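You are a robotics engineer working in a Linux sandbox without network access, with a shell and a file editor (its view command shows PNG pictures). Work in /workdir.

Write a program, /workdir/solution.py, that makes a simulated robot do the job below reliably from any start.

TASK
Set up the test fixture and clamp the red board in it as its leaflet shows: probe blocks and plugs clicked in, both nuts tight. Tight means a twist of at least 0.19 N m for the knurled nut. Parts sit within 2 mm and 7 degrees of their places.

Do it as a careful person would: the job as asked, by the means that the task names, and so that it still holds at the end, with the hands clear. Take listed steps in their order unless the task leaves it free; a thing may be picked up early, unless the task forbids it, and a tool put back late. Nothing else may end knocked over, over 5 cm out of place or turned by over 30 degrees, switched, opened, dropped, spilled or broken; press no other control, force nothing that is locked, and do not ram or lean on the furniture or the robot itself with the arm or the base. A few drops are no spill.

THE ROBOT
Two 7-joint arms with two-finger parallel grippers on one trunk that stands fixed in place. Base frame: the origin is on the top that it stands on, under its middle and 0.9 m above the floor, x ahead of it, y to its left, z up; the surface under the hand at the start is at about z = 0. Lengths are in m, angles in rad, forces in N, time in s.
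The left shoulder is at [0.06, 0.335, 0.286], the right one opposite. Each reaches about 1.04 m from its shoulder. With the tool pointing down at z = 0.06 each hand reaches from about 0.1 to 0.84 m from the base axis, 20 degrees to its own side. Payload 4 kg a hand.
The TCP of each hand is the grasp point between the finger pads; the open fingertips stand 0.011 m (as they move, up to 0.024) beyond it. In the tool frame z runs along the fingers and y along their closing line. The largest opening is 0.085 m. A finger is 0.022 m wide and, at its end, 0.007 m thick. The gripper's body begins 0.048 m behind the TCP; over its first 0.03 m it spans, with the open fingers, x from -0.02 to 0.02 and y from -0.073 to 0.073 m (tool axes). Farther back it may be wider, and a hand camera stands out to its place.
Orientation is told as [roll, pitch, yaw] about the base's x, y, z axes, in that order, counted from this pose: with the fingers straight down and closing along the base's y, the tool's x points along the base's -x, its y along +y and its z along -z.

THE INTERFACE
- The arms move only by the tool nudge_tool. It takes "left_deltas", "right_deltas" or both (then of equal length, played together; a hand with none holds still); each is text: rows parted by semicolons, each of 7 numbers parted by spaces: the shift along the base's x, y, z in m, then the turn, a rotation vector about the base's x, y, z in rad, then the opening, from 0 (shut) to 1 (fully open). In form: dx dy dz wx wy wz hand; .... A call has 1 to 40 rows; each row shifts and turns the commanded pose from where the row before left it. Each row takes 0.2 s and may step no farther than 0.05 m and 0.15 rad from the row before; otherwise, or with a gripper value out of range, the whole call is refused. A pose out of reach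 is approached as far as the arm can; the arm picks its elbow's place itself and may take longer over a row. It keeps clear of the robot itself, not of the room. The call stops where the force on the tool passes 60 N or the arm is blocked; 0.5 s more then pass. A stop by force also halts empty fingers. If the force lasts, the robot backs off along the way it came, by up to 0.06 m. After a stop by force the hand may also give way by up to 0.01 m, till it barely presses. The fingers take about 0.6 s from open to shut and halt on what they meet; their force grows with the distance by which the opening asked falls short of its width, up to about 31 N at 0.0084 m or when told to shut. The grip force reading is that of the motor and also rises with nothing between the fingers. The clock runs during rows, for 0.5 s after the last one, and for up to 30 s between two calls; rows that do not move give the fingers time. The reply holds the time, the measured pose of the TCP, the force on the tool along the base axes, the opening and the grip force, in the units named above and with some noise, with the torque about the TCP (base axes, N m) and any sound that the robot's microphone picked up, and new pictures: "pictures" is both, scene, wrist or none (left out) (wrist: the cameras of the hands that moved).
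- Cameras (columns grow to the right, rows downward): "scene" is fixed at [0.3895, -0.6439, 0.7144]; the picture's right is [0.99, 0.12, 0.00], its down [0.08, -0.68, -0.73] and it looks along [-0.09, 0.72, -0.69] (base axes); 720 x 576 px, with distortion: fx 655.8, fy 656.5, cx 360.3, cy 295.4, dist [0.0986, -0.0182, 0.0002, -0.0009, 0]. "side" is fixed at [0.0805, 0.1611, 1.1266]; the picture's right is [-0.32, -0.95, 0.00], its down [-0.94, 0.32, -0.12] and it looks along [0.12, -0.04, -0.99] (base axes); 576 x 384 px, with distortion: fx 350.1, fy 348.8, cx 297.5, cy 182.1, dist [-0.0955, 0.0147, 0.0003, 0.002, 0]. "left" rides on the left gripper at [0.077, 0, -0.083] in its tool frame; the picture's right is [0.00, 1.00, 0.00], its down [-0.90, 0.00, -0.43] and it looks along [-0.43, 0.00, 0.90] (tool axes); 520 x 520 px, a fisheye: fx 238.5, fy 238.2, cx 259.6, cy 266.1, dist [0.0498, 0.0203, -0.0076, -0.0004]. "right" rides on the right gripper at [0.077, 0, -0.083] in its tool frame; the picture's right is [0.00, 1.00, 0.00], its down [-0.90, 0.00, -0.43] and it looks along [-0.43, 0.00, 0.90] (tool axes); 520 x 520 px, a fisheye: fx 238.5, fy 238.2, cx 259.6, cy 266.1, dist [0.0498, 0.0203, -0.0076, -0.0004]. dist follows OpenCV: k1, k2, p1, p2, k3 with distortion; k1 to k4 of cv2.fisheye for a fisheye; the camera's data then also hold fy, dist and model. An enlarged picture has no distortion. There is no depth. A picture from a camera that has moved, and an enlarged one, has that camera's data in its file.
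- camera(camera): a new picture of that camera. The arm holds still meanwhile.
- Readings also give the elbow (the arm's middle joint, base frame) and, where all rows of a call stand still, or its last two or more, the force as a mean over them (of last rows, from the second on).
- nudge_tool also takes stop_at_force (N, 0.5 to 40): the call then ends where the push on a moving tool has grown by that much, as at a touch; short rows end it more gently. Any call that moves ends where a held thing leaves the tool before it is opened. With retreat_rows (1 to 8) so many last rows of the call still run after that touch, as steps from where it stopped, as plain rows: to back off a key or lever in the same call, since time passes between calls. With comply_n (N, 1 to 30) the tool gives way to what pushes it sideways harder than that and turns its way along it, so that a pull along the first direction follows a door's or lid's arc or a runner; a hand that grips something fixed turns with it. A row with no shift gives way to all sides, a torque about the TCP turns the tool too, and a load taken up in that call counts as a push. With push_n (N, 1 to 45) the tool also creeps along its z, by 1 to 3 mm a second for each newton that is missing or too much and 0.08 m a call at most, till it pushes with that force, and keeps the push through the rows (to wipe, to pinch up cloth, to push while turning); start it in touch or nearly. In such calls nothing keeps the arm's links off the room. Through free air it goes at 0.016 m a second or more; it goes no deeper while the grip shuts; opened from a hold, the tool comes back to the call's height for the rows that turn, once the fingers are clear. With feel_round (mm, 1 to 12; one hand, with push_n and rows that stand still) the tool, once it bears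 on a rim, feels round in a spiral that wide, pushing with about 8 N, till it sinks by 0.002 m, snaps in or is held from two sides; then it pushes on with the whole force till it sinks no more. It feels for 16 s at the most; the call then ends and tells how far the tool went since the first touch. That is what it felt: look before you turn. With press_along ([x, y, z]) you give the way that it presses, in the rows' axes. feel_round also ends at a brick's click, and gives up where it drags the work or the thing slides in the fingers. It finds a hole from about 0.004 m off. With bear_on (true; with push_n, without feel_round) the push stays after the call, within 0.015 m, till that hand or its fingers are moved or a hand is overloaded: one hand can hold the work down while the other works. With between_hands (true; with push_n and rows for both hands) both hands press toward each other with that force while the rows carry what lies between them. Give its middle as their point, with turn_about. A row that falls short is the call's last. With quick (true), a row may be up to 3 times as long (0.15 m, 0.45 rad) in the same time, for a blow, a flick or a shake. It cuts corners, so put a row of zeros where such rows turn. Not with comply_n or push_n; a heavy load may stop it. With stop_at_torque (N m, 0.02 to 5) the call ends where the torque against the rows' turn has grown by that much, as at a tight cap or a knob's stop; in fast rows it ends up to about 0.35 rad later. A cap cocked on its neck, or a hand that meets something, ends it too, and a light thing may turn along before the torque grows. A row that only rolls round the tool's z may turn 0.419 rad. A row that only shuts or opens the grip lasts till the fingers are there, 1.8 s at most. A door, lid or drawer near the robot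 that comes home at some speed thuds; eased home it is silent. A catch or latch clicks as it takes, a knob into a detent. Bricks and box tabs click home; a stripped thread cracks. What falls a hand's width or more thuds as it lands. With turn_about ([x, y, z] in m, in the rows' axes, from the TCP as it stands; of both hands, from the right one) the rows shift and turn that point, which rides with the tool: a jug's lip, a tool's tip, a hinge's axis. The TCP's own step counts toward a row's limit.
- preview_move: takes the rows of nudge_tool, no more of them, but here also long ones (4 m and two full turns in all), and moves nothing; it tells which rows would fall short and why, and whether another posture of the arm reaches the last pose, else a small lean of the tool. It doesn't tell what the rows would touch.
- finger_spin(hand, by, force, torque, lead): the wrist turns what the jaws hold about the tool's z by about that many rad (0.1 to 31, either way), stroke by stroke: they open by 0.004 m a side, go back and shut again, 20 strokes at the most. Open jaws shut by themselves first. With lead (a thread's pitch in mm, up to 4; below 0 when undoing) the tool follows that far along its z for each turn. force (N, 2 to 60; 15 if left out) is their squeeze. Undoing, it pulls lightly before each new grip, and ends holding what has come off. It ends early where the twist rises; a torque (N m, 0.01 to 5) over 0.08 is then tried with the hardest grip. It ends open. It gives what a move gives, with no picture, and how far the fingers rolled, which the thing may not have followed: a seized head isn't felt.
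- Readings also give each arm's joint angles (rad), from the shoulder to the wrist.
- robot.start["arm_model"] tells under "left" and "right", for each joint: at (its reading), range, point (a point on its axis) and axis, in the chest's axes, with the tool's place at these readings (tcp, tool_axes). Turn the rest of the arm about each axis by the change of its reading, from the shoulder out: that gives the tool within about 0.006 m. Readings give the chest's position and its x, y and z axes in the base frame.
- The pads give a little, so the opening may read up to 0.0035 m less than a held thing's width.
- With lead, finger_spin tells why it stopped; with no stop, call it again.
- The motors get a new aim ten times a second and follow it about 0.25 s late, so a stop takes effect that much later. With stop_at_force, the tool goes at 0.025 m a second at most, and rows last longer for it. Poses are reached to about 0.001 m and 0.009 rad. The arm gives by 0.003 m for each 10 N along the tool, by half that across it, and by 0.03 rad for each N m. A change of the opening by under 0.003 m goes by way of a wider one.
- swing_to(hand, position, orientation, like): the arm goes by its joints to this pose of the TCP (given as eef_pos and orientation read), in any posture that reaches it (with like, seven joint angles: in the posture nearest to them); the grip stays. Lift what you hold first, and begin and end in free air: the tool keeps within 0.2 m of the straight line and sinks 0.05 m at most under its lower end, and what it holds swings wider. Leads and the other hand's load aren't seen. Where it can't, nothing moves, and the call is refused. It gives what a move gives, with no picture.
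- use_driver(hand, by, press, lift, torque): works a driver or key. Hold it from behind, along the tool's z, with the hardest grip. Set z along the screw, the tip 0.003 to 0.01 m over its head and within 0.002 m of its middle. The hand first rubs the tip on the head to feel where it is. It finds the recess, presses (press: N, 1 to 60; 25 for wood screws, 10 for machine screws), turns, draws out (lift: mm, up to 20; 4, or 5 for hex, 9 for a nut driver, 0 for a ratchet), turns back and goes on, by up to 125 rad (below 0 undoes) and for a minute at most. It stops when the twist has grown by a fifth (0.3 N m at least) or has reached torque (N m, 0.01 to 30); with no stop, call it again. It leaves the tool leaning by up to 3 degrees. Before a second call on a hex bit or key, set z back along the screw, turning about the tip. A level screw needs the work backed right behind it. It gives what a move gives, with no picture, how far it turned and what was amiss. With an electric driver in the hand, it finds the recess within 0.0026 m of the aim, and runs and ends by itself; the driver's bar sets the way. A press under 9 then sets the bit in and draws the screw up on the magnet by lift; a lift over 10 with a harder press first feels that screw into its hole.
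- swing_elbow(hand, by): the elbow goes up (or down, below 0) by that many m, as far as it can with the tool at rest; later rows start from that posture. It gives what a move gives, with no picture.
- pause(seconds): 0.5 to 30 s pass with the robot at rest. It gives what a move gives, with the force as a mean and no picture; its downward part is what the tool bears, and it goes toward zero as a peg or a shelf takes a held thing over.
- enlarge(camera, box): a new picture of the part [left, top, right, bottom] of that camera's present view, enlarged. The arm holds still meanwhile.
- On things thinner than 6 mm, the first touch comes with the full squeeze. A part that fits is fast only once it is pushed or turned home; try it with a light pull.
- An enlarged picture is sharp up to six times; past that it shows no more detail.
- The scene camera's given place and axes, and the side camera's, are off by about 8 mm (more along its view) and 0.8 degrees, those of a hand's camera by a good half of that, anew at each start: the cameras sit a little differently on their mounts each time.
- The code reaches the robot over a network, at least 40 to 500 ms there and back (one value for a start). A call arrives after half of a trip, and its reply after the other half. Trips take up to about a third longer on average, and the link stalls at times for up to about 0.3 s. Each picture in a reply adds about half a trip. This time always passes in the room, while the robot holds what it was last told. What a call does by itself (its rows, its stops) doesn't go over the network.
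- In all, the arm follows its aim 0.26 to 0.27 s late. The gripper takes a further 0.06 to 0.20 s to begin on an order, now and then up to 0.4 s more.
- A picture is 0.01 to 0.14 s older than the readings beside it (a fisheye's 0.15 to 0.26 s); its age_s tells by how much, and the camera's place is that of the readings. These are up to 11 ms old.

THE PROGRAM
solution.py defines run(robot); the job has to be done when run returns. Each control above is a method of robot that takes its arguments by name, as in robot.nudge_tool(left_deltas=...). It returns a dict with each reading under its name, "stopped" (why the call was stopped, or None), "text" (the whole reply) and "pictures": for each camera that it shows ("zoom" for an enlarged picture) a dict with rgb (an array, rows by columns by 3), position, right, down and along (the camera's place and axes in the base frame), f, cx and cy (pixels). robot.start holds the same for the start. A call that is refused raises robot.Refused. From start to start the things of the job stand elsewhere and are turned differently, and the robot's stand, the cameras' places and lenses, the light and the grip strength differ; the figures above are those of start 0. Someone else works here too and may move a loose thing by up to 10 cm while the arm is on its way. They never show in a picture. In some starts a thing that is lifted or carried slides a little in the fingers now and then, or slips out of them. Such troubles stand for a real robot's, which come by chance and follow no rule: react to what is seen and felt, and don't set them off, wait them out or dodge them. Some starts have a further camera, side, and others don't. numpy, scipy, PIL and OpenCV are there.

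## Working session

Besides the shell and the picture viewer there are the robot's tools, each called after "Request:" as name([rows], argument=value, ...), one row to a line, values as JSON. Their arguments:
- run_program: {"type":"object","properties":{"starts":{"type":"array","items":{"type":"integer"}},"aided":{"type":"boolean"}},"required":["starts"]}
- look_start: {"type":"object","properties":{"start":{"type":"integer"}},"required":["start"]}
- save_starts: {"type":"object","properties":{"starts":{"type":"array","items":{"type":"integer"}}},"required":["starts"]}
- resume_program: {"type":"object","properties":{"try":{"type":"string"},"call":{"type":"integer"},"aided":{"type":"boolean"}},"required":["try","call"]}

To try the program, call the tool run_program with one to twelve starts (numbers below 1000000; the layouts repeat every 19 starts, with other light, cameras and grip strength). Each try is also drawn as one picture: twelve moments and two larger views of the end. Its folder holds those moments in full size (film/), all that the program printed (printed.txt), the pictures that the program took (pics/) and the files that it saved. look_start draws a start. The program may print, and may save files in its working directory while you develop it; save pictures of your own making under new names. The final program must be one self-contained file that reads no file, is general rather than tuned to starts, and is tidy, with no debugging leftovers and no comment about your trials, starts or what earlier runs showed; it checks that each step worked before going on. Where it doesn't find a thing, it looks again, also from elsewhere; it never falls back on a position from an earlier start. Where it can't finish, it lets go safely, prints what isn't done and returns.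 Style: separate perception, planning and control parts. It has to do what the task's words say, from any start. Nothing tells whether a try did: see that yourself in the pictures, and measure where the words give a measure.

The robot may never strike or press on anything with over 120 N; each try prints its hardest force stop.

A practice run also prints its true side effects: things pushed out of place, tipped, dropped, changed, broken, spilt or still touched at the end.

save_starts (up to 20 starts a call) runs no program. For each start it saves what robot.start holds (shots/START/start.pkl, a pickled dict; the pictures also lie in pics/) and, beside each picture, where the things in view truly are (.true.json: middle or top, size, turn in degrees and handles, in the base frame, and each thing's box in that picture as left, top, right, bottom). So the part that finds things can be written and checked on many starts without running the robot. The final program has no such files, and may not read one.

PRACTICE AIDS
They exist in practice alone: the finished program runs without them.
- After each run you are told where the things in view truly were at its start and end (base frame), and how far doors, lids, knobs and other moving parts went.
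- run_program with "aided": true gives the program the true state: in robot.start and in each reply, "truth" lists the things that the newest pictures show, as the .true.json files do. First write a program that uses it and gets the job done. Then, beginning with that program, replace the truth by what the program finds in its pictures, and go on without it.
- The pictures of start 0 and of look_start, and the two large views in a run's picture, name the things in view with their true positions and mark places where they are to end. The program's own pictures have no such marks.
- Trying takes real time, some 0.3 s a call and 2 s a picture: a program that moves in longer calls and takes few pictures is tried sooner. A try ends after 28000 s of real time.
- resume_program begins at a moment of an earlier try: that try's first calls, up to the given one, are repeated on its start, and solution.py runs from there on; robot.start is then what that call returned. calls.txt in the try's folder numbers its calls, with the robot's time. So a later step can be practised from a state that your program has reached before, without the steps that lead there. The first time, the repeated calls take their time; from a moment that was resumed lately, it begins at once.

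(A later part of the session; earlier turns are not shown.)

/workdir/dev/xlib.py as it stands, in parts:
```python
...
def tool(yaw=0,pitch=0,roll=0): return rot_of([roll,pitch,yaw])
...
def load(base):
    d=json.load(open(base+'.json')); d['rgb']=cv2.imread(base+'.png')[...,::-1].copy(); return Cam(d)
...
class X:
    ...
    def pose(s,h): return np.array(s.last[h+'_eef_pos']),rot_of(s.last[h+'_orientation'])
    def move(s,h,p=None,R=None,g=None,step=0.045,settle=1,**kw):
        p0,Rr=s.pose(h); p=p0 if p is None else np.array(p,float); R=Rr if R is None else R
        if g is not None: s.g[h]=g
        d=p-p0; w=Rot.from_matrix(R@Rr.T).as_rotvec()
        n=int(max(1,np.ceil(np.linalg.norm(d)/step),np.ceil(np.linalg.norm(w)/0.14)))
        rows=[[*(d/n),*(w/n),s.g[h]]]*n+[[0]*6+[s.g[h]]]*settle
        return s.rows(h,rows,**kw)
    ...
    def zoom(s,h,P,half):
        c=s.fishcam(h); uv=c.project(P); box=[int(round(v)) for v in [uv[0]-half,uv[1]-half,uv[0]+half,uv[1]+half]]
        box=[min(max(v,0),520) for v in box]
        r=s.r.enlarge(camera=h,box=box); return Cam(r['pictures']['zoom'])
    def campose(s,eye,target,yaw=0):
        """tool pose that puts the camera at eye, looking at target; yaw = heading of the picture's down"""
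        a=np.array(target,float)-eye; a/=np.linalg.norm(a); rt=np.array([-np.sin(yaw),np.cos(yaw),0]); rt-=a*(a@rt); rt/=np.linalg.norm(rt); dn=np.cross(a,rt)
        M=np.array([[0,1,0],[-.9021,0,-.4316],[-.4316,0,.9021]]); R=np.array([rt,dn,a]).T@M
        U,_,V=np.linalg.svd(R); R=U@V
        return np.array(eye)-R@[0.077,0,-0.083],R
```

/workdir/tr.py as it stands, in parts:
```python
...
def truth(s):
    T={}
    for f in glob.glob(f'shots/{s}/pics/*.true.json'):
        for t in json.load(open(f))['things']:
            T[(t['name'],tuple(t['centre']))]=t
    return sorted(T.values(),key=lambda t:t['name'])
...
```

View /workdir/pics/a.png

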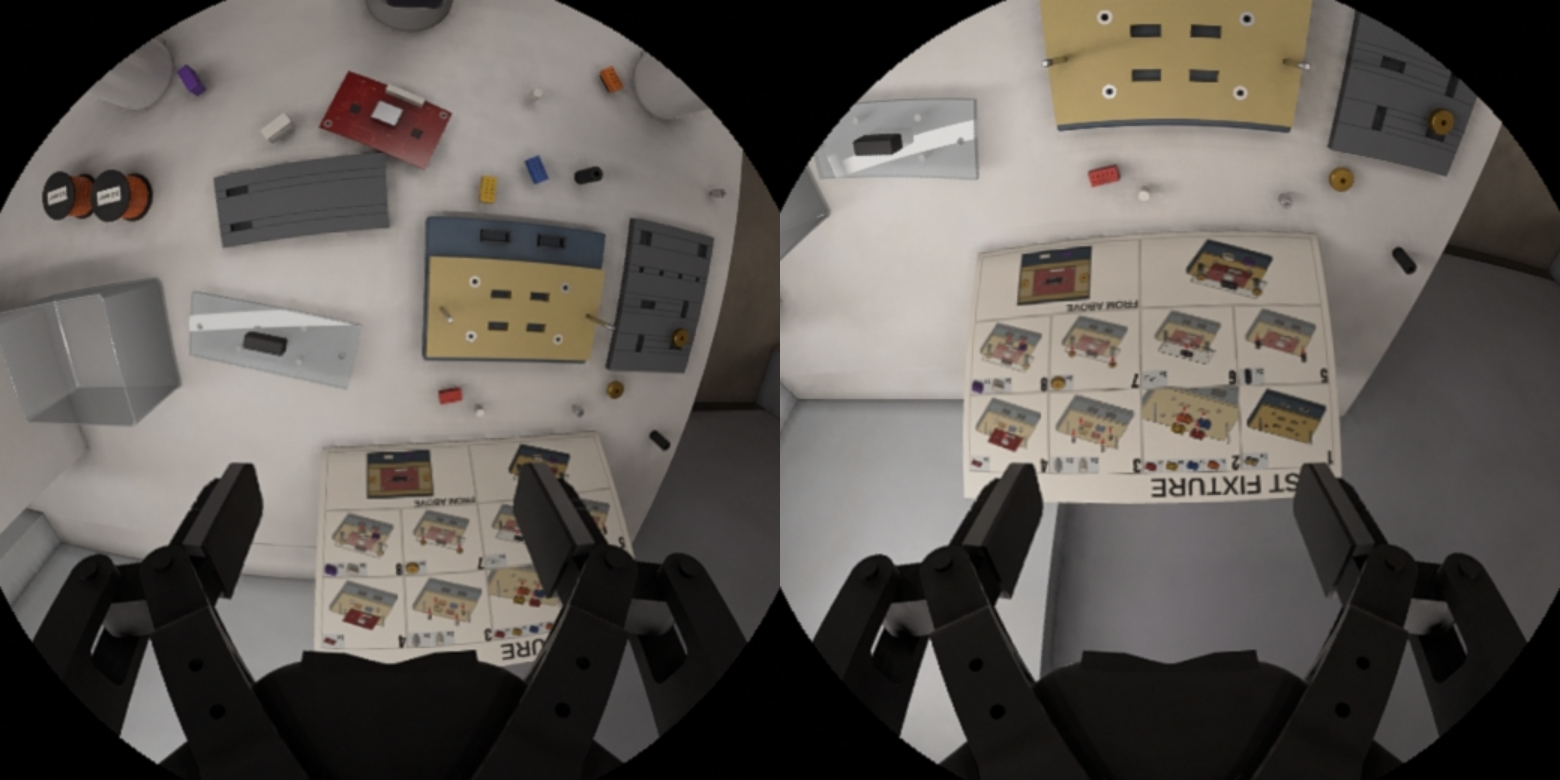

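```bash
cd /workdir; cat > solution.py <<'E'
import sys; sys.path.insert(0,'/workdir/dev')
from xlib import *
def run(robot):
    x=X(robot)
    json.dump(x.truth,open('truth.json','w'))
    T=x.truth if isinstance(x.truth,list) else x.truth['things']
    f=[t for t in T if t['name']=='test fixture'][0]['centre']
    fx=0.362 if f[1]>0.1 and f[1]<0.3 else 0.312
    fy=f[1]-0.02
    h='right' if fy<0.3 else 'left'
    p,R=x.campose([fx+0.08,fy,0.42],[fx+0.36,fy,0.2])
    x.move(h,x.pose(h)[0]*[1,1,0]+[0,0,0.36])
    x.move(h,p,R,pictures='wrist')
    x.zoom(h,[fx+0.33,fy,0.12],150)
    x.zoom(h,[fx+0.36,fy+0.055,0.19],50)
    x.zoom(h,[fx+0.36,fy-0.055,0.19],50)
    p,R=x.campose([f[0],f[1],0.36],[f[0]+0.02,f[1],0.0])
    x.move(h,p,R)
    x.zoom(h,[f[0],f[1],0.04],100)
E
```

```text
(no output)
```

Request:
run_program(starts=[0,1,2,3,10,19], aided=true)

```text
start 0: the program ran to its end; ended at 5 s after 7 calls; force stops 0; side effects: none; picture: runs/003_start0/film.png
truly, at the start (base frame, m): test fixture middle [0.362, 0.13, 0.047], turned -90.0 degrees; locating pin middle [0.187, 0.433, 0.016], turned 60.0 degrees; support post middle [0.52, 0.1, 0.012], turned -79.0 degrees; stop sleeve middle [0.211, 0.211, 0.02], turned 11.0 degrees; locating pin middle [0.522, 0.25, 0.016], turned 171.0 degrees; support post middle [0.122, 0.143, 0.012], turned 179.0 degrees; stop sleeve middle [0.577, 0.427, 0.02], turned -85.0 degrees; sensor board middle [0.162, -0.025, 0.013], turned -114.0 degrees; pressure plate middle [0.418, -0.168, 0.026], turned -104.0 degrees; probe block middle [0.499, 0.059, 0.012], turned -79.0 degrees; probe block middle [0.242, 0.089, 0.012], turned -4.0 degrees; probe block middle [0.213, 0.147, 0.012], turned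 -152.0 degrees; probe block middle [0.078, 0.244, 0.012], turned 33.0 degrees; knurled nut middle [0.491, 0.311, 0.008], turned 101.0 degrees; knurled nut middle [0.401, 0.398, 0.021], turned -65.0 degrees; coding plug middle [0.094, -0.25, 0.016], turned 29.0 degrees
truly, at the end (base frame, m): test fixture middle [0.362, 0.13, 0.047], turned -90.0 degrees; locating pin middle [0.187, 0.433, 0.016], turned 60.0 degrees; support post middle [0.52, 0.1, 0.012], turned -79.0 degrees; stop sleeve middle [0.211, 0.211, 0.02], turned 11.0 degrees; locating pin middle [0.522, 0.25, 0.016], turned 171.0 degrees; support post middle [0.122, 0.143, 0.012], turned 179.0 degrees; stop sleeve middle [0.577, 0.427, 0.02], turned -85.0 degrees; sensor board middle [0.162, -0.025, 0.013], turned -114.0 degrees; pressure plate middle [0.418, -0.168, 0.026], turned -104.0 degrees; probe block middle [0.499, 0.059, 0.012], turned -79.0 degrees; probe block middle [0.242, 0.089, 0.012], turned -4.0 degrees; probe block middle [0.213, 0.147, 0.012], turned -152.0 degrees; probe block middle [0.078, 0.244, 0.012], turned 33.0 degrees; knurled nut middle [0.491, 0.311, 0.008], turned 101.0 degrees; knurled nut middle [0.401, 0.398, 0.021], turned -65.0 degrees; coding plug middle [0.094, -0.25, 0.016], turned 29.0 degrees

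start 1: the program ran to its end; ended at 6 s after 7 calls; force stops 0; side effects: none; picture: runs/003_start1/film.png
truly, at the start (base frame, m): test fixture middle [0.309, 0.199, 0.047], turned -95.0 degrees; locating pin middle [0.144, 0.298, 0.016], turned -96.0 degrees; support post middle [0.136, 0.488, 0.012], turned 79.0 degrees; stop sleeve middle [0.175, 0.254, 0.02], turned -143.0 degrees; locating pin middle [0.442, 0.23, 0.016], turned -118.0 degrees; support post middle [0.194, 0.528, 0.012], turned 176.0 degrees; stop sleeve middle [0.462, 0.19, 0.02], turned 46.0 degrees; sensor board middle [0.265, -0.008, 0.02], turned -90.0 degrees; pressure plate middle [0.511, -0.049, 0.026], turned -179.0 degrees; probe block middle [0.407, 0.554, 0.012], turned 171.0 degrees; probe block middle [0.52, 0.41, 0.012], turned 167.0 degrees; probe block middle [0.13, 0.371, 0.012], turned -148.0 degrees; probe block middle [0.498, 0.48, 0.012], turned 44.0 degrees; knurled nut middle [0.351, 0.354, 0.008], turned 47.0 degrees; knurled nut middle [0.23, 0.347, 0.008], turned 8.0 degrees; coding plug middle [0.125, 0.109, 0.016], turned -148.0 degrees
truly, at the end (base frame, m): test fixture middle [0.309, 0.199, 0.047], turned -95.0 degrees; locating pin middle [0.144, 0.298, 0.016], turned -96.0 degrees; support post middle [0.136, 0.488, 0.012], turned 79.0 degrees; stop sleeve middle [0.175, 0.254, 0.02], turned -143.0 degrees; locating pin middle [0.442, 0.23, 0.016], turned -118.0 degrees; support post middle [0.194, 0.528, 0.012], turned 176.0 degrees; stop sleeve middle [0.462, 0.19, 0.02], turned 46.0 degrees; sensor board middle [0.265, -0.008, 0.02], turned -90.0 degrees; pressure plate middle [0.511, -0.049, 0.026], turned -179.0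 degrees; probe block middle [0.407, 0.554, 0.012], turned 171.0 degrees; probe block middle [0.52, 0.41, 0.012], turned 167.0 degrees; probe block middle [0.13, 0.371, 0.012], turned -148.0 degrees; probe block middle [0.498, 0.48, 0.012], turned 44.0 degrees; knurled nut middle [0.351, 0.354, 0.008], turned 47.0 degrees; knurled nut middle [0.23, 0.347, 0.008], turned 8.0 degrees; coding plug middle [0.125, 0.109, 0.016], turned -148.0 degrees

start 2: the program ran to its end; ended at 7 s after 7 calls; force stops 0; side effects: none; picture: runs/003_start2/film.png
truly, at the start (base frame, m): test fixture middle [0.362, 0.13, 0.047], turned -90.0 degrees; locating pin middle [0.504, 0.161, 0.016], turned 56.0 degrees; support post middle [0.118, 0.378, 0.012], turned -153.0 degrees; stop sleeve middle [0.178, 0.349, 0.02], turned -22.0 degrees; locating pin middle [0.379, 0.486, 0.016], turned 55.0 degrees; support post middle [0.118, 0.228, 0.012], turned -49.0 degrees; stop sleeve middle [0.519, 0.355, 0.02], turned 39.0 degrees; sensor board middle [0.148, 0.034, 0.007], turned 173.0 degrees; pressure plate middle [0.587, -0.19, 0.026], turned -177.0 degrees; probe block middle [0.505, 0.245, 0.012], turned 163.0 degrees; probe block middle [0.115, 0.178, 0.012], turned -50.0 degrees; probe block middle [0.515, 0.302, 0.012], turned 127.0 degrees; probe block middle [0.158, 0.262, 0.012], turned 90.0 degrees; knurled nut middle [0.449, 0.462, 0.008], turned -169.0 degrees; knurled nut middle [0.169, 0.167, 0.008], turned -41.0 degrees; coding plug middle [0.159, -0.045, 0.016], turned -163.0 degrees
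truly, at the end (base frame, m): test fixture middle [0.362, 0.13, 0.047], turned -90.0 degrees; locating pin middle [0.504, 0.161, 0.016], turned 56.0 degrees; support post middle [0.118, 0.378, 0.012], turned -153.0 degrees; stop sleeve middle [0.178, 0.349, 0.02], turned -22.0 degrees; locating pin middle [0.379, 0.486, 0.016], turned 55.0 degrees; support post middle [0.118, 0.228, 0.012], turned -49.0 degrees; stop sleeve middle [0.519, 0.355, 0.02], turned 39.0 degrees; sensor board middle [0.148, 0.034, 0.007], turned 173.0 degrees; pressure plate middle [0.587, -0.19, 0.026], turned -177.0 degrees; probe block middle [0.505, 0.245, 0.012], turned 163.0 degrees; probe block middle [0.115, 0.178, 0.012], turned -50.0 degrees; probe block middle [0.515, 0.302, 0.012], turned 127.0 degrees; probe block middle [0.158, 0.262, 0.012], turned 90.0 degrees; knurled nut middle [0.449, 0.462, 0.008], turned -169.0 degrees; knurled nut middle [0.169, 0.167, 0.008], turned -41.0 degrees; coding plug middle [0.159, -0.045, 0.016], turned -163.0 degrees

start 3: the program ran to its end; ended at 7 s after 7 calls; force stops 0; side effects: none; picture: runs/003_start3/film.png
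truly, at the start (base frame, m): test fixture middle [0.321, 0.224, 0.047], turned 15.0 degrees; locating pin middle [0.474, 0.247, 0.016], turned 139.0 degrees; support post middle [0.141, 0.508, 0.012], turned -160.0 degrees; stop sleeve middle [0.463, 0.568, 0.02], turned 126.0 degrees; locating pin middle [0.498, 0.47, 0.016], turned -170.0 degrees; support post middle [0.478, 0.354, 0.012], turned 180.0 degrees; stop sleeve middle [0.148, 0.262, 0.02], turned 5.0 degrees; sensor board middle [0.26, 0.009, 0.02], turned 108.0 degrees; pressure plate middle [0.504, -0.103, 0.026], turned -176.0 degrees; probe block middle [0.512, 0.54, 0.012], turned 135.0 degrees; probe block middle [0.364, 0.36, 0.012], turned -173.0 degrees; probe block middle [0.347, 0.561, 0.012], turned -128.0 degrees; probe block middle [0.494, 0.301, 0.012], turned 54.0 degrees; knurled nut middle [0.23, 0.477, 0.008], turned 109.0 degrees; knurled nut middle [0.376, 0.5, 0.021], turned -133.0 degrees; coding plug middle [0.092, -0.107, 0.016], turned -103.0 degrees
truly, at the end (base frame, m): test fixture middle [0.321, 0.224, 0.047], turned 15.0 degrees; locating pin middle [0.474, 0.247, 0.016], turned 139.0 degrees; support post middle [0.141, 0.508, 0.012], turned -160.0 degrees; stop sleeve middle [0.463, 0.568, 0.02], turned 126.0 degrees; locating pin middle [0.498, 0.47, 0.016], turned -170.0 degrees; support post middle [0.478, 0.354, 0.012], turned 180.0 degrees; stop sleeve middle [0.148, 0.262, 0.02], turned 5.0 degrees; sensor board middle [0.26, 0.009, 0.02], turned 108.0 degrees; pressure plate middle [0.504, -0.103, 0.026], turned -176.0 degrees; probe block middle [0.512, 0.54, 0.012], turned 135.0 degrees; probe block middle [0.364, 0.36, 0.012], turned -173.0 degrees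; probe block middle [0.347, 0.561, 0.012], turned -128.0 degrees; probe block middle [0.494, 0.301, 0.012], turned 54.0 degrees; knurled nut middle [0.23, 0.477, 0.008], turned 109.0 degrees; knurled nut middle [0.376, 0.5, 0.021], turned -133.0 degrees; coding plug middle [0.092, -0.107, 0.016], turned -103.0 degrees

start 10: the program ran to its end; ended at 9 s after 7 calls; force stops 0; side effects: none; picture: runs/003_start10/film.png
truly, at the start (base frame, m): test fixture middle [0.328, 0.454, 0.047], turned -90.0 degrees; locating pin middle [0.1, 0.571, 0.016], turned -128.0 degrees; support post middle [0.115, 0.531, 0.012], turned 159.0 degrees; stop sleeve middle [0.466, 0.647, 0.02], turned 95.0 degrees; locating pin middle [0.05, 0.685, 0.016], turned -166.0 degrees; support post middle [0.39, 0.771, 0.012], turned -133.0 degrees; stop sleeve middle [0.013, 0.564, 0.02], turned -29.0 degrees; sensor board middle [0.16, 0.192, 0.02], turned 79.0 degrees; pressure plate middle [0.324, 0.193, 0.026], turned -85.0 degrees; probe block middle [0.077, 0.745, 0.012], turned 162.0 degrees; probe block middle [0.443, 0.698, 0.012], turned -158.0 degrees; probe block middle [0.168, 0.428, 0.012], turned 156.0 degrees; probe block middle [-0.004, 0.614, 0.012], turned -115.0 degrees; knurled nut middle [0.403, 0.602, 0.008], turned -19.0 degrees; knurled nut middle [0.195, 0.757, 0.008], turned -50.0 degrees; coding plug middle [0.149, 0.306, 0.016], turned -93.0 degrees
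truly, at the end (base frame, m): test fixture middle [0.328, 0.454, 0.047], turned -90.0 degrees; locating pin middle [0.1, 0.571, 0.016], turned -128.0 degrees; support post middle [0.115, 0.531, 0.012], turned 159.0 degrees; stop sleeve middle [0.466, 0.647, 0.02], turned 95.0 degrees; locating pin middle [0.05, 0.685, 0.016], turned -166.0 degrees; support post middle [0.39, 0.771, 0.012], turned -133.0 degrees; stop sleeve middle [0.013, 0.564, 0.02], turned -29.0 degrees; sensor board middle [0.16, 0.192, 0.02], turned 79.0 degrees; pressure plate middle [0.324, 0.193, 0.026], turned -85.0 degrees; probe block middle [0.077, 0.745, 0.012], turned 162.0 degrees; probe block middle [0.443, 0.698, 0.012], turned -158.0 degrees; probe block middle [0.168, 0.428, 0.012], turned 156.0 degrees; probe block middle [-0.004, 0.614, 0.012], turned -115.0 degrees; knurled nut middle [0.403, 0.602, 0.008], turned -19.0 degrees; knurled nut middle [0.195, 0.757, 0.008], turned -50.0 degrees; coding plug middle [0.149, 0.306, 0.016], turned -93.0 degrees

start 19: the program ran to its end; ended at 9 s after 7 calls; force stops 0; side effects: none; picture: runs/003_start19/film.png
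truly, at the start (base frame, m): test fixture middle [0.362, 0.13, 0.047], turned -90.0 degrees; locating pin middle [0.187, 0.433, 0.016], turned 60.0 degrees; support post middle [0.52, 0.1, 0.012], turned -79.0 degrees; stop sleeve middle [0.211, 0.211, 0.02], turned 11.0 degrees; locating pin middle [0.522, 0.25, 0.016], turned 171.0 degrees; support post middle [0.122, 0.143, 0.012], turned 179.0 degrees; stop sleeve middle [0.577, 0.427, 0.02], turned -85.0 degrees; sensor board middle [0.162, -0.025, 0.013], turned -114.0 degrees; pressure plate middle [0.418, -0.168, 0.026], turned -104.0 degrees; probe block middle [0.499, 0.059, 0.012], turned -79.0 degrees; probe block middle [0.242, 0.089, 0.012], turned -4.0 degrees; probe block middle [0.213, 0.147, 0.012], turned -152.0 degrees; probe block middle [0.078, 0.244, 0.012], turned 33.0 degrees; knurled nut middle [0.491, 0.311, 0.008], turned 101.0 degrees; knurled nut middle [0.401, 0.398, 0.021], turned -65.0 degrees; coding plug middle [0.094, -0.25, 0.016], turned 29.0 degrees
truly, at the end (base frame, m): test fixture middle [0.362, 0.13, 0.047], turned -90.0 degrees; locating pin middle [0.187, 0.433, 0.016], turned 60.0 degrees; support post middle [0.52, 0.1, 0.012], turned -79.0 degrees; stop sleeve middle [0.211, 0.211, 0.02], turned 11.0 degrees; locating pin middle [0.522, 0.25, 0.016], turned 171.0 degrees; support post middle [0.122, 0.143, 0.012], turned 179.0 degrees; stop sleeve middle [0.577, 0.427, 0.02], turned -85.0 degrees; sensor board middle [0.162, -0.025, 0.013], turned -114.0 degrees; pressure plate middle [0.418, -0.168, 0.026], turned -104.0 degrees; probe block middle [0.499, 0.059, 0.012], turned -79.0 degrees; probe block middle [0.242, 0.089, 0.012], turned -4.0 degrees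; probe block middle [0.213, 0.147, 0.012], turned -152.0 degrees; probe block middle [0.078, 0.244, 0.012], turned 33.0 degrees; knurled nut middle [0.491, 0.311, 0.008], turned 101.0 degrees; knurled nut middle [0.401, 0.398, 0.021], turned -65.0 degrees; coding plug middle [0.094, -0.25, 0.016], turned 29.0 degrees
```

```bash
cd /workdir; ls runs/003_start0/pics; python3 -c "
import cv2,numpy as np,glob
rows=[]
for s in (0,19,1):
    fs=sorted(glob.glob(f'runs/003_start{s}/pics/*zoom*.png'))
    ims=[cv2.resize(cv2.imread(f)[::-1,::-1],(460,460)) for f in fs]
    rows.append(np.hstack(ims))
cv2.imwrite('pics/a.png',np.vstack(rows))
rows=[]
for s in (2,3,10):
    fs=sorted(glob.glob(f'runs/003_start{s}/pics/*zoom*.png'))
    ims=[cv2.resize(cv2.imread(f)[::-1,::-1],(460,460)) for f in fs]
    rows.append(np.hstack(ims))
cv2.imwrite('pics/b.png',np.vstack(rows))
"; head -c 600 runs/003_start0/truth.json
```

```text
000_left.json
000_left.png
000_right.json
000_right.png
000_scene.json
000_scene.png
000_side.json
000_side.png
002_right.json
002_right.png
003_zoom.json
003_zoom.png
004_zoom.json
004_zoom.png
005_zoom.json
005_zoom.png
008_zoom.json
008_zoom.png
[{"name": "test fixture", "centre": [0.362, 0.13, 0.047], "size": [0.22, 0.17, 0.095], "yaw": -90.0, "tilt": 0, "foot_top_z": [0.0, 0.095]}, {"name": "locating pin", "centre": [0.187, 0.433, 0.016], "size": [0.012, 0.012, 0.031], "yaw": 60.0, "tilt": 0, "foot_top_z": [0.0, 0.031]}, {"name": "support post", "centre": [0.52, 0.1, 0.012], "size": [0.012, 0.012, 0.025], "yaw": -79.0, "tilt": 0, "foot_top_z": [0.0, 0.025]}, {"name": "stop sleeve", "centre": [0.211, 0.211, 0.02], "size": [0.018, 0.018, 0.04], "yaw": 11.0, "tilt": 0, "foot_top_z": [0.0, 0.04]}, {"name": "locating pin", "centre": [0.5
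```

View /workdir/pics/a.png

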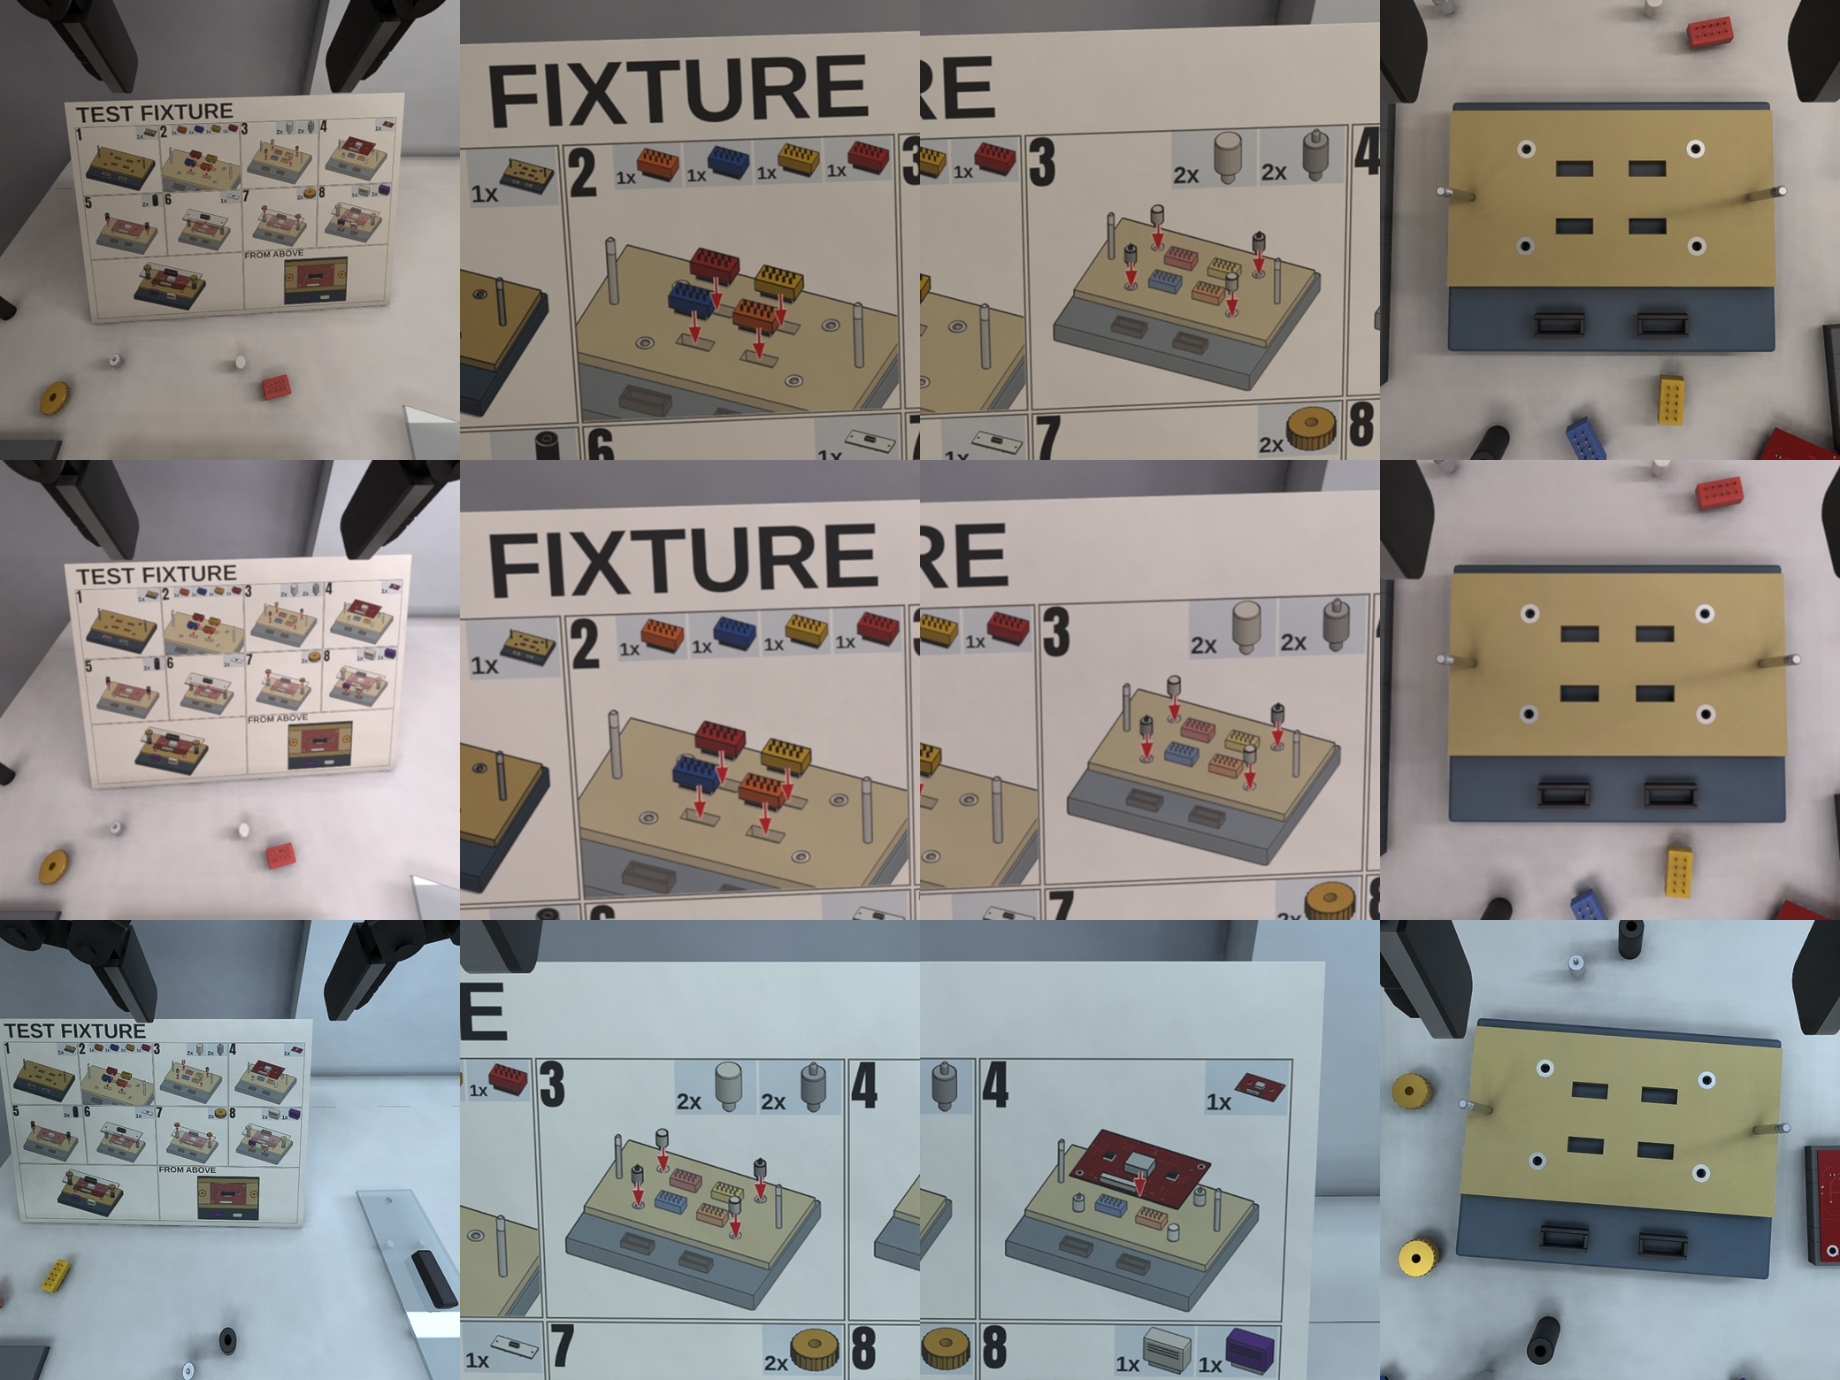

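View /workdir/pics/b.png

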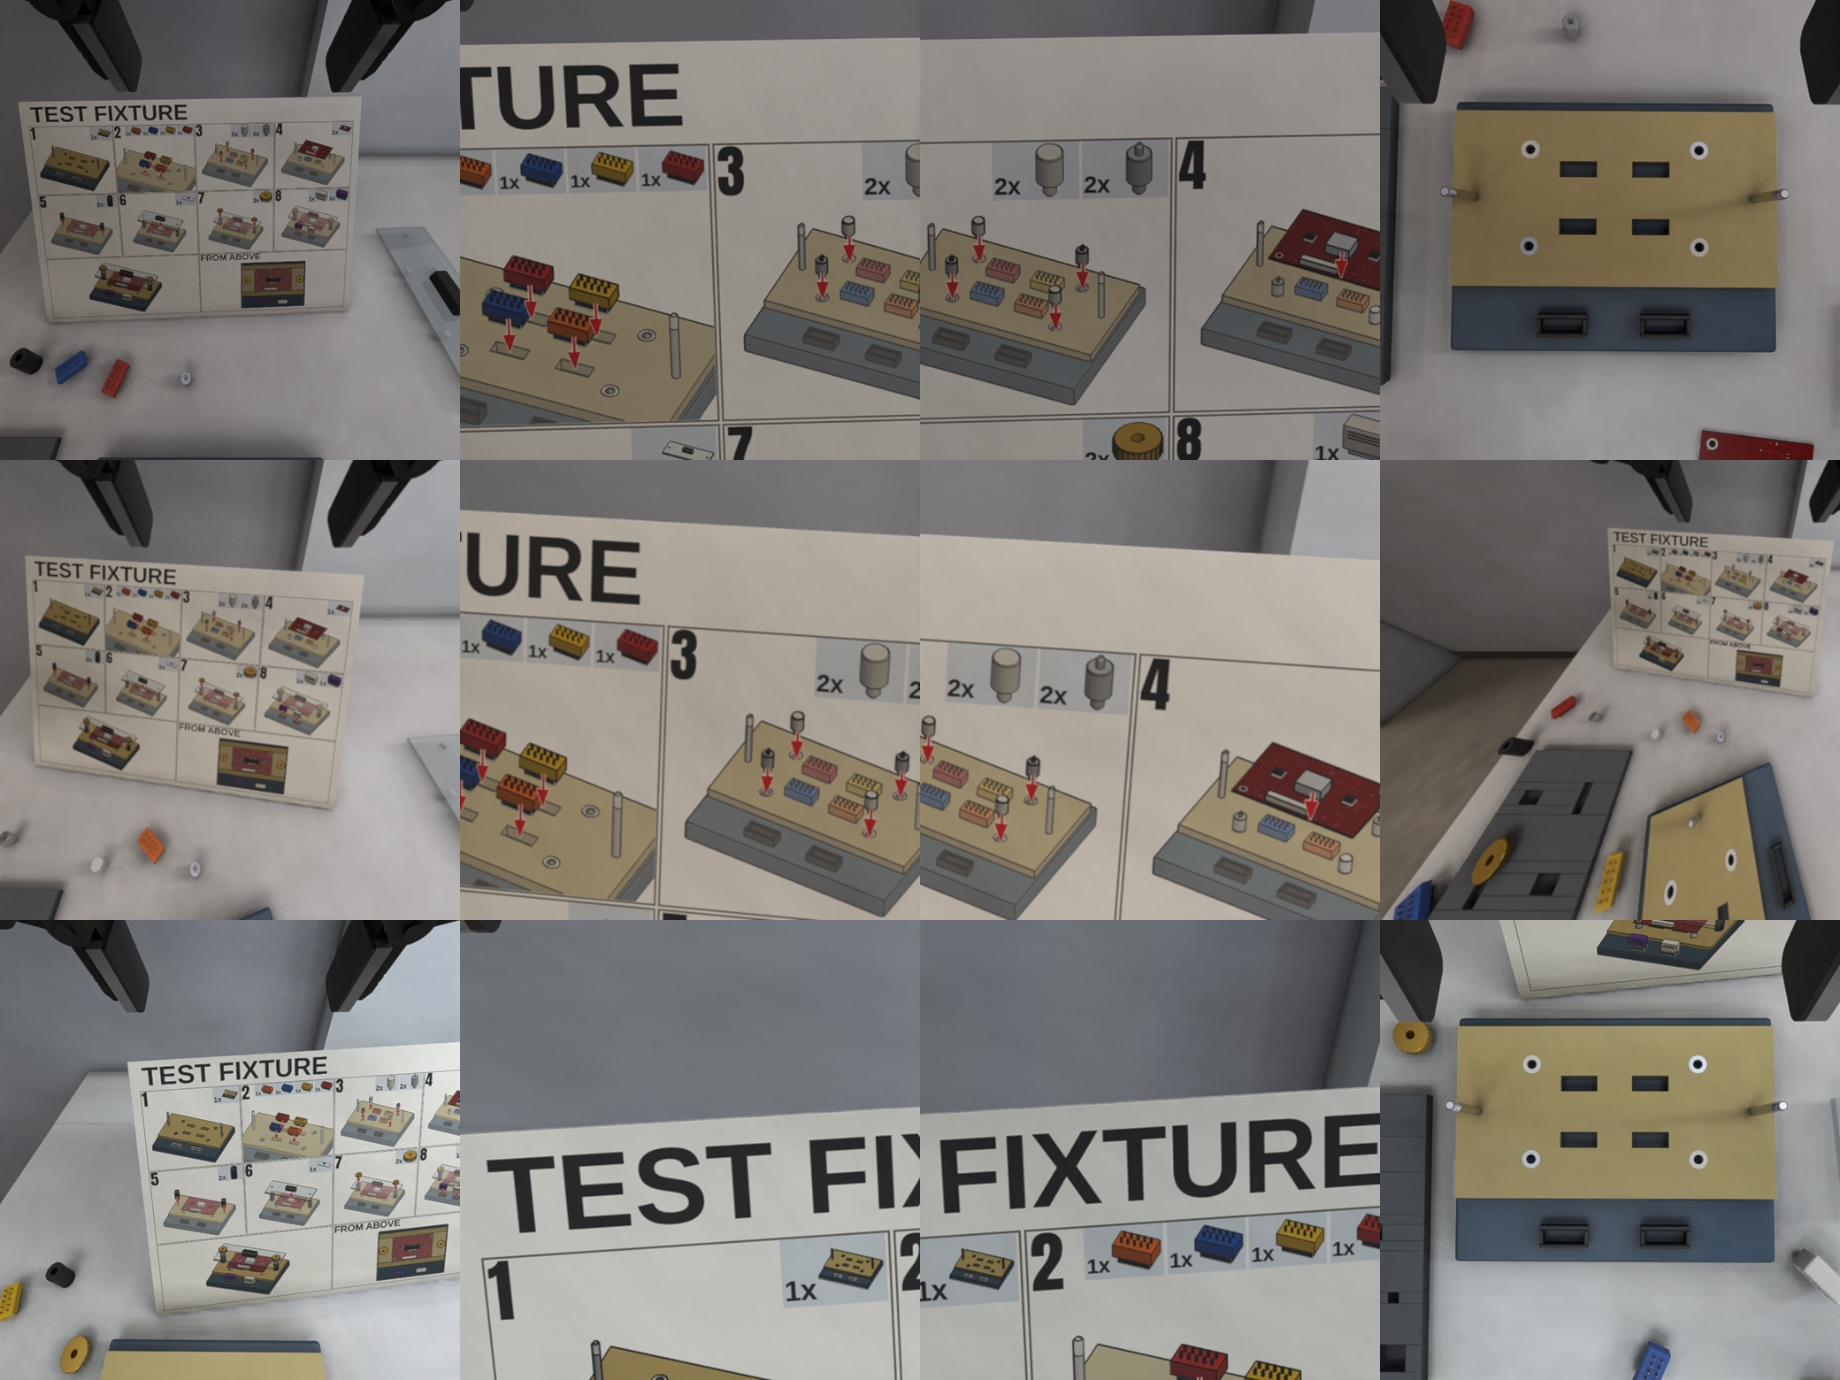

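```bash
cd /workdir; cat runs/003_start3/printed.txt | head; cat > solution.py <<'E'
import sys; sys.path.insert(0,'/workdir/dev')
from xlib import *
def run(robot):
    x=X(robot); h='right'; log={}
    F=np.array([0.362,0.13,0.035])
    x.move('left',[0.35,0.62,0.35])
    def view(name,target,eye,yaw,half):
        p,R=x.campose(eye,target,yaw); r=x.move(h,p,R,settle=3)
        q,S=x.pose(h); print(name,np.round(q-p,4),np.round(Rot.from_matrix(S@R.T).as_rotvec(),3))
        c=x.zoom(h,target,half); log[name]=c
        return c
    def over(name,target,h_,yaw,half,back=0.077):
        R=tool(yaw); p=np.array(target)+[0,0,h_]; r=x.move(h,p,R,settle=3)
        q,S=x.pose(h); print(name,np.round(q-p,4),np.round(Rot.from_matrix(S@R.T).as_rotvec(),3))
        log[name]=x.zoom(h,target,half)
    for i,(yaw,dx,dy,z) in enumerate([(0,0,0,.3),(0,-.1,-.1,.3),(0.8,-0.05,-0.1,.27),(1.6,0,-0.02,.3),(2.4,0.05,-0.05,.3),(3.1,0.08,0,.33),(1.6,0,-0.15,.27),(0,-.15,0,.25),(-0.8,-.05,0.05,.3)]):
        view(f'cal{i}',F,F+[dx,dy,z-0.035],yaw,110)
    view('sock',[0.296,0.13,0.025],[0.296,0.13,0.22],0,70)
    view('sock2',[0.296,0.165,0.025],[0.20,0.10,0.2],0,40)
    view('stud',[0.38,0.035,0.07],[0.22,0.0,0.2],0,50)
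    view('stud2',[0.38,0.035,0.09],[0.22,0.0,0.2],0,20)
    x.move(h,[0.33,0.0,0.16],tool(0))
    x.r.camera(camera='right')
    for n,t,half in [('post',[0.52,0.1,0.012],20),('pin',[0.522,0.25,0.016],18),('red',[0.499,0.059,0.012],25),('nut',[0.491,0.311,0.008],18),('plate',[0.418,-0.168,0.026],100),('board',[0.162,-0.025,0.013],60)]:
        log[n+'_a']=x.zoom(h,t,half)
    view('plate_top',[0.418,-0.168,0.026],[0.418,-0.168,0.30],-0.24,105)
    view('plate_side',[0.418,-0.168,0.026],[0.23,-0.12,0.16],-0.24,115)
    view('board_top',[0.162,-0.025,0.013],[0.162,-0.025,0.27],0,75)
    view('board_side',[0.162,-0.025,0.013],[0.20,-0.15,0.22],0.7,75)
    x.move(h,[0.36,-0.12,0.08],tool(1.2))
    x.r.camera(camera='right')
    for n,t,half in [('white',[0.205,-0.135,0.016],35),('purple',[0.094,-0.25,0.016],25),('yellow',[0.242,0.089,0.012],22),('sleeve',[0.211,0.211,0.02],20),('post2',[0.52,0.1,0.012],16),('red2',[0.499,0.059,0.012],22),('board2',[0.162,-0.025,0.013],60)]:
        try: log[n+'_b']=x.zoom(h,t,half)
        except Exception as e: print(n,e)
    pickle.dump(log,open('log.pkl','wb'))
E
```

```text
(no output)
```

Request:
run_program(starts=[0])

```text
start 0: the program ran to its end; ended at 44 s after 52 calls; force stops 0; side effects: none; picture: runs/004_start0/film.png
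truly, at the start (base frame, m): test fixture middle [0.362, 0.13, 0.047], turned -90.0 degrees; locating pin middle [0.187, 0.433, 0.016], turned 60.0 degrees; support post middle [0.52, 0.1, 0.012], turned -79.0 degrees; stop sleeve middle [0.211, 0.211, 0.02], turned 11.0 degrees; locating pin middle [0.522, 0.25, 0.016], turned 171.0 degrees; support post middle [0.122, 0.143, 0.012], turned 179.0 degrees; stop sleeve middle [0.577, 0.427, 0.02], turned -85.0 degrees; sensor board middle [0.162, -0.025, 0.013], turned -114.0 degrees; pressure plate middle [0.418, -0.168, 0.026], turned -104.0 degrees; probe block middle [0.499, 0.059, 0.012], turned -79.0 degrees; probe block middle [0.242, 0.089, 0.012], turned -4.0 degrees; probe block middle [0.213, 0.147, 0.012], turned -152.0 degrees; probe block middle [0.078, 0.244, 0.012], turned 33.0 degrees; knurled nut middle [0.491, 0.311, 0.008], turned 101.0 degrees; knurled nut middle [0.401, 0.398, 0.021], turned -65.0 degrees; coding plug middle [0.094, -0.25, 0.016], turned 29.0 degrees
truly, at the end (base frame, m): test fixture middle [0.362, 0.13, 0.047], turned -90.0 degrees; locating pin middle [0.187, 0.433, 0.016], turned 60.0 degrees; support post middle [0.52, 0.1, 0.012], turned -79.0 degrees; stop sleeve middle [0.211, 0.211, 0.02], turned 11.0 degrees; locating pin middle [0.522, 0.25, 0.016], turned 171.0 degrees; support post middle [0.122, 0.143, 0.012], turned 179.0 degrees; stop sleeve middle [0.577, 0.427, 0.02], turned -85.0 degrees; sensor board middle [0.162, -0.025, 0.013], turned -114.0 degrees; pressure plate middle [0.418, -0.168, 0.026], turned -104.0 degrees; probe block middle [0.499, 0.059, 0.012], turned -79.0 degrees; probe block middle [0.242, 0.089, 0.012], turned -4.0 degrees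; probe block middle [0.213, 0.147, 0.012], turned -152.0 degrees; probe block middle [0.078, 0.244, 0.012], turned 33.0 degrees; knurled nut middle [0.491, 0.311, 0.008], turned 101.0 degrees; knurled nut middle [0.401, 0.398, 0.021], turned -65.0 degrees; coding plug middle [0.094, -0.25, 0.016], turned 29.0 degrees
cal0 [-0.0011 -0.0017 -0.0002] [ 0.002  0.001 -0.001]
cal1 [-0.0004  0.0004  0.0011] [ 0.001 -0.003  0.002]
cal2 [0.0018 0.0012 0.0003] [-0.006 -0.002 -0.004]
cal3 [-0.0027 -0.0111 -0.002 ] [ 0.064  0.    -0.12 ]
cal4 [-0.01    0.0184 -0.0119] [-0.115 -0.031 -0.903]
cal5 [-0.0244  0.008  -0.0432] [-0.087 -0.101 -1.593]
cal6 [-0.0004  0.0002  0.0004] [ 0.002 -0.003  0.004]
cal7 [ 0.0007  0.0001 -0.0008] [0.004 0.001 0.001]
cal8 [ 0.     -0.0005  0.001 ] [ 0.001  0.001 -0.001]
sock [-0.0014  0.0009 -0.0007] [-0.001  0.001 -0.005]
sock2 [ 0.0009 -0.0012  0.0016] [-0.001 -0.005  0.003]
stud [-0.0005 -0.001  -0.0017] [-0.001  0.003 -0.001]
stud2 [0.0005 0.0005 0.0001] [ 0.003  0.001 -0.001]
plate_top [ 0.0031  0.0011 -0.0019] [-0.005 -0.003 -0.004]
plate_side [-0.0015 -0.0007  0.0005] [-0.001  0.002 -0.002]
board_top [-0.0004 -0.0006  0.0005] [ 0.004 -0.005  0.002]
board_side [-0.0011  0.0004  0.0005] [-0.002 -0.002 -0.002]
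purple the op, or a key or number that it needs
```

```bash
cd /workdir; cat > dev/sheet.py <<'E'
import cv2,numpy as np
def sheet(ims,out,cols=4,size=460,names=None):
    L=[]
    for i,im in enumerate(ims):
        im=np.ascontiguousarray(im[...,::-1]); s=size/max(im.shape[:2]); im=cv2.resize(im,None,fx=s,fy=s,interpolation=cv2.INTER_AREA if s<1 else cv2.INTER_CUBIC)
        t=np.zeros((size,size,3),np.uint8); t[:im.shape[0],:im.shape[1]]=im[:size,:size]
        if names: cv2.putText(t,str(names[i]),(4,16),0,0.5,(0,255,0),1)
        L.append(t)
    while len(L)%cols: L.append(L[0]*0)
    cv2.imwrite(out,np.vstack([np.hstack(L[i:i+cols]) for i in range(0,len(L),cols)]))
E
cat > dev/t1.py <<'E'
import sys; sys.path.insert(0,'/workdir/dev')
from xlib import *; from sheet import sheet
log=pickle.load(open('runs/004_start0/log.pkl','rb'))
ks=[k for k in log if not k.startswith('cal')]
sheet([log[k].rgb[::-1,::-1] for k in ks[:12]],'pics/a.png',4,400,ks[:12])
sheet([log[k].rgb[::-1,::-1] for k in ks[12:]],'pics/b.png',3,400,ks[12:])
E
python3 dev/t1.py
```

```text
(no output)
```

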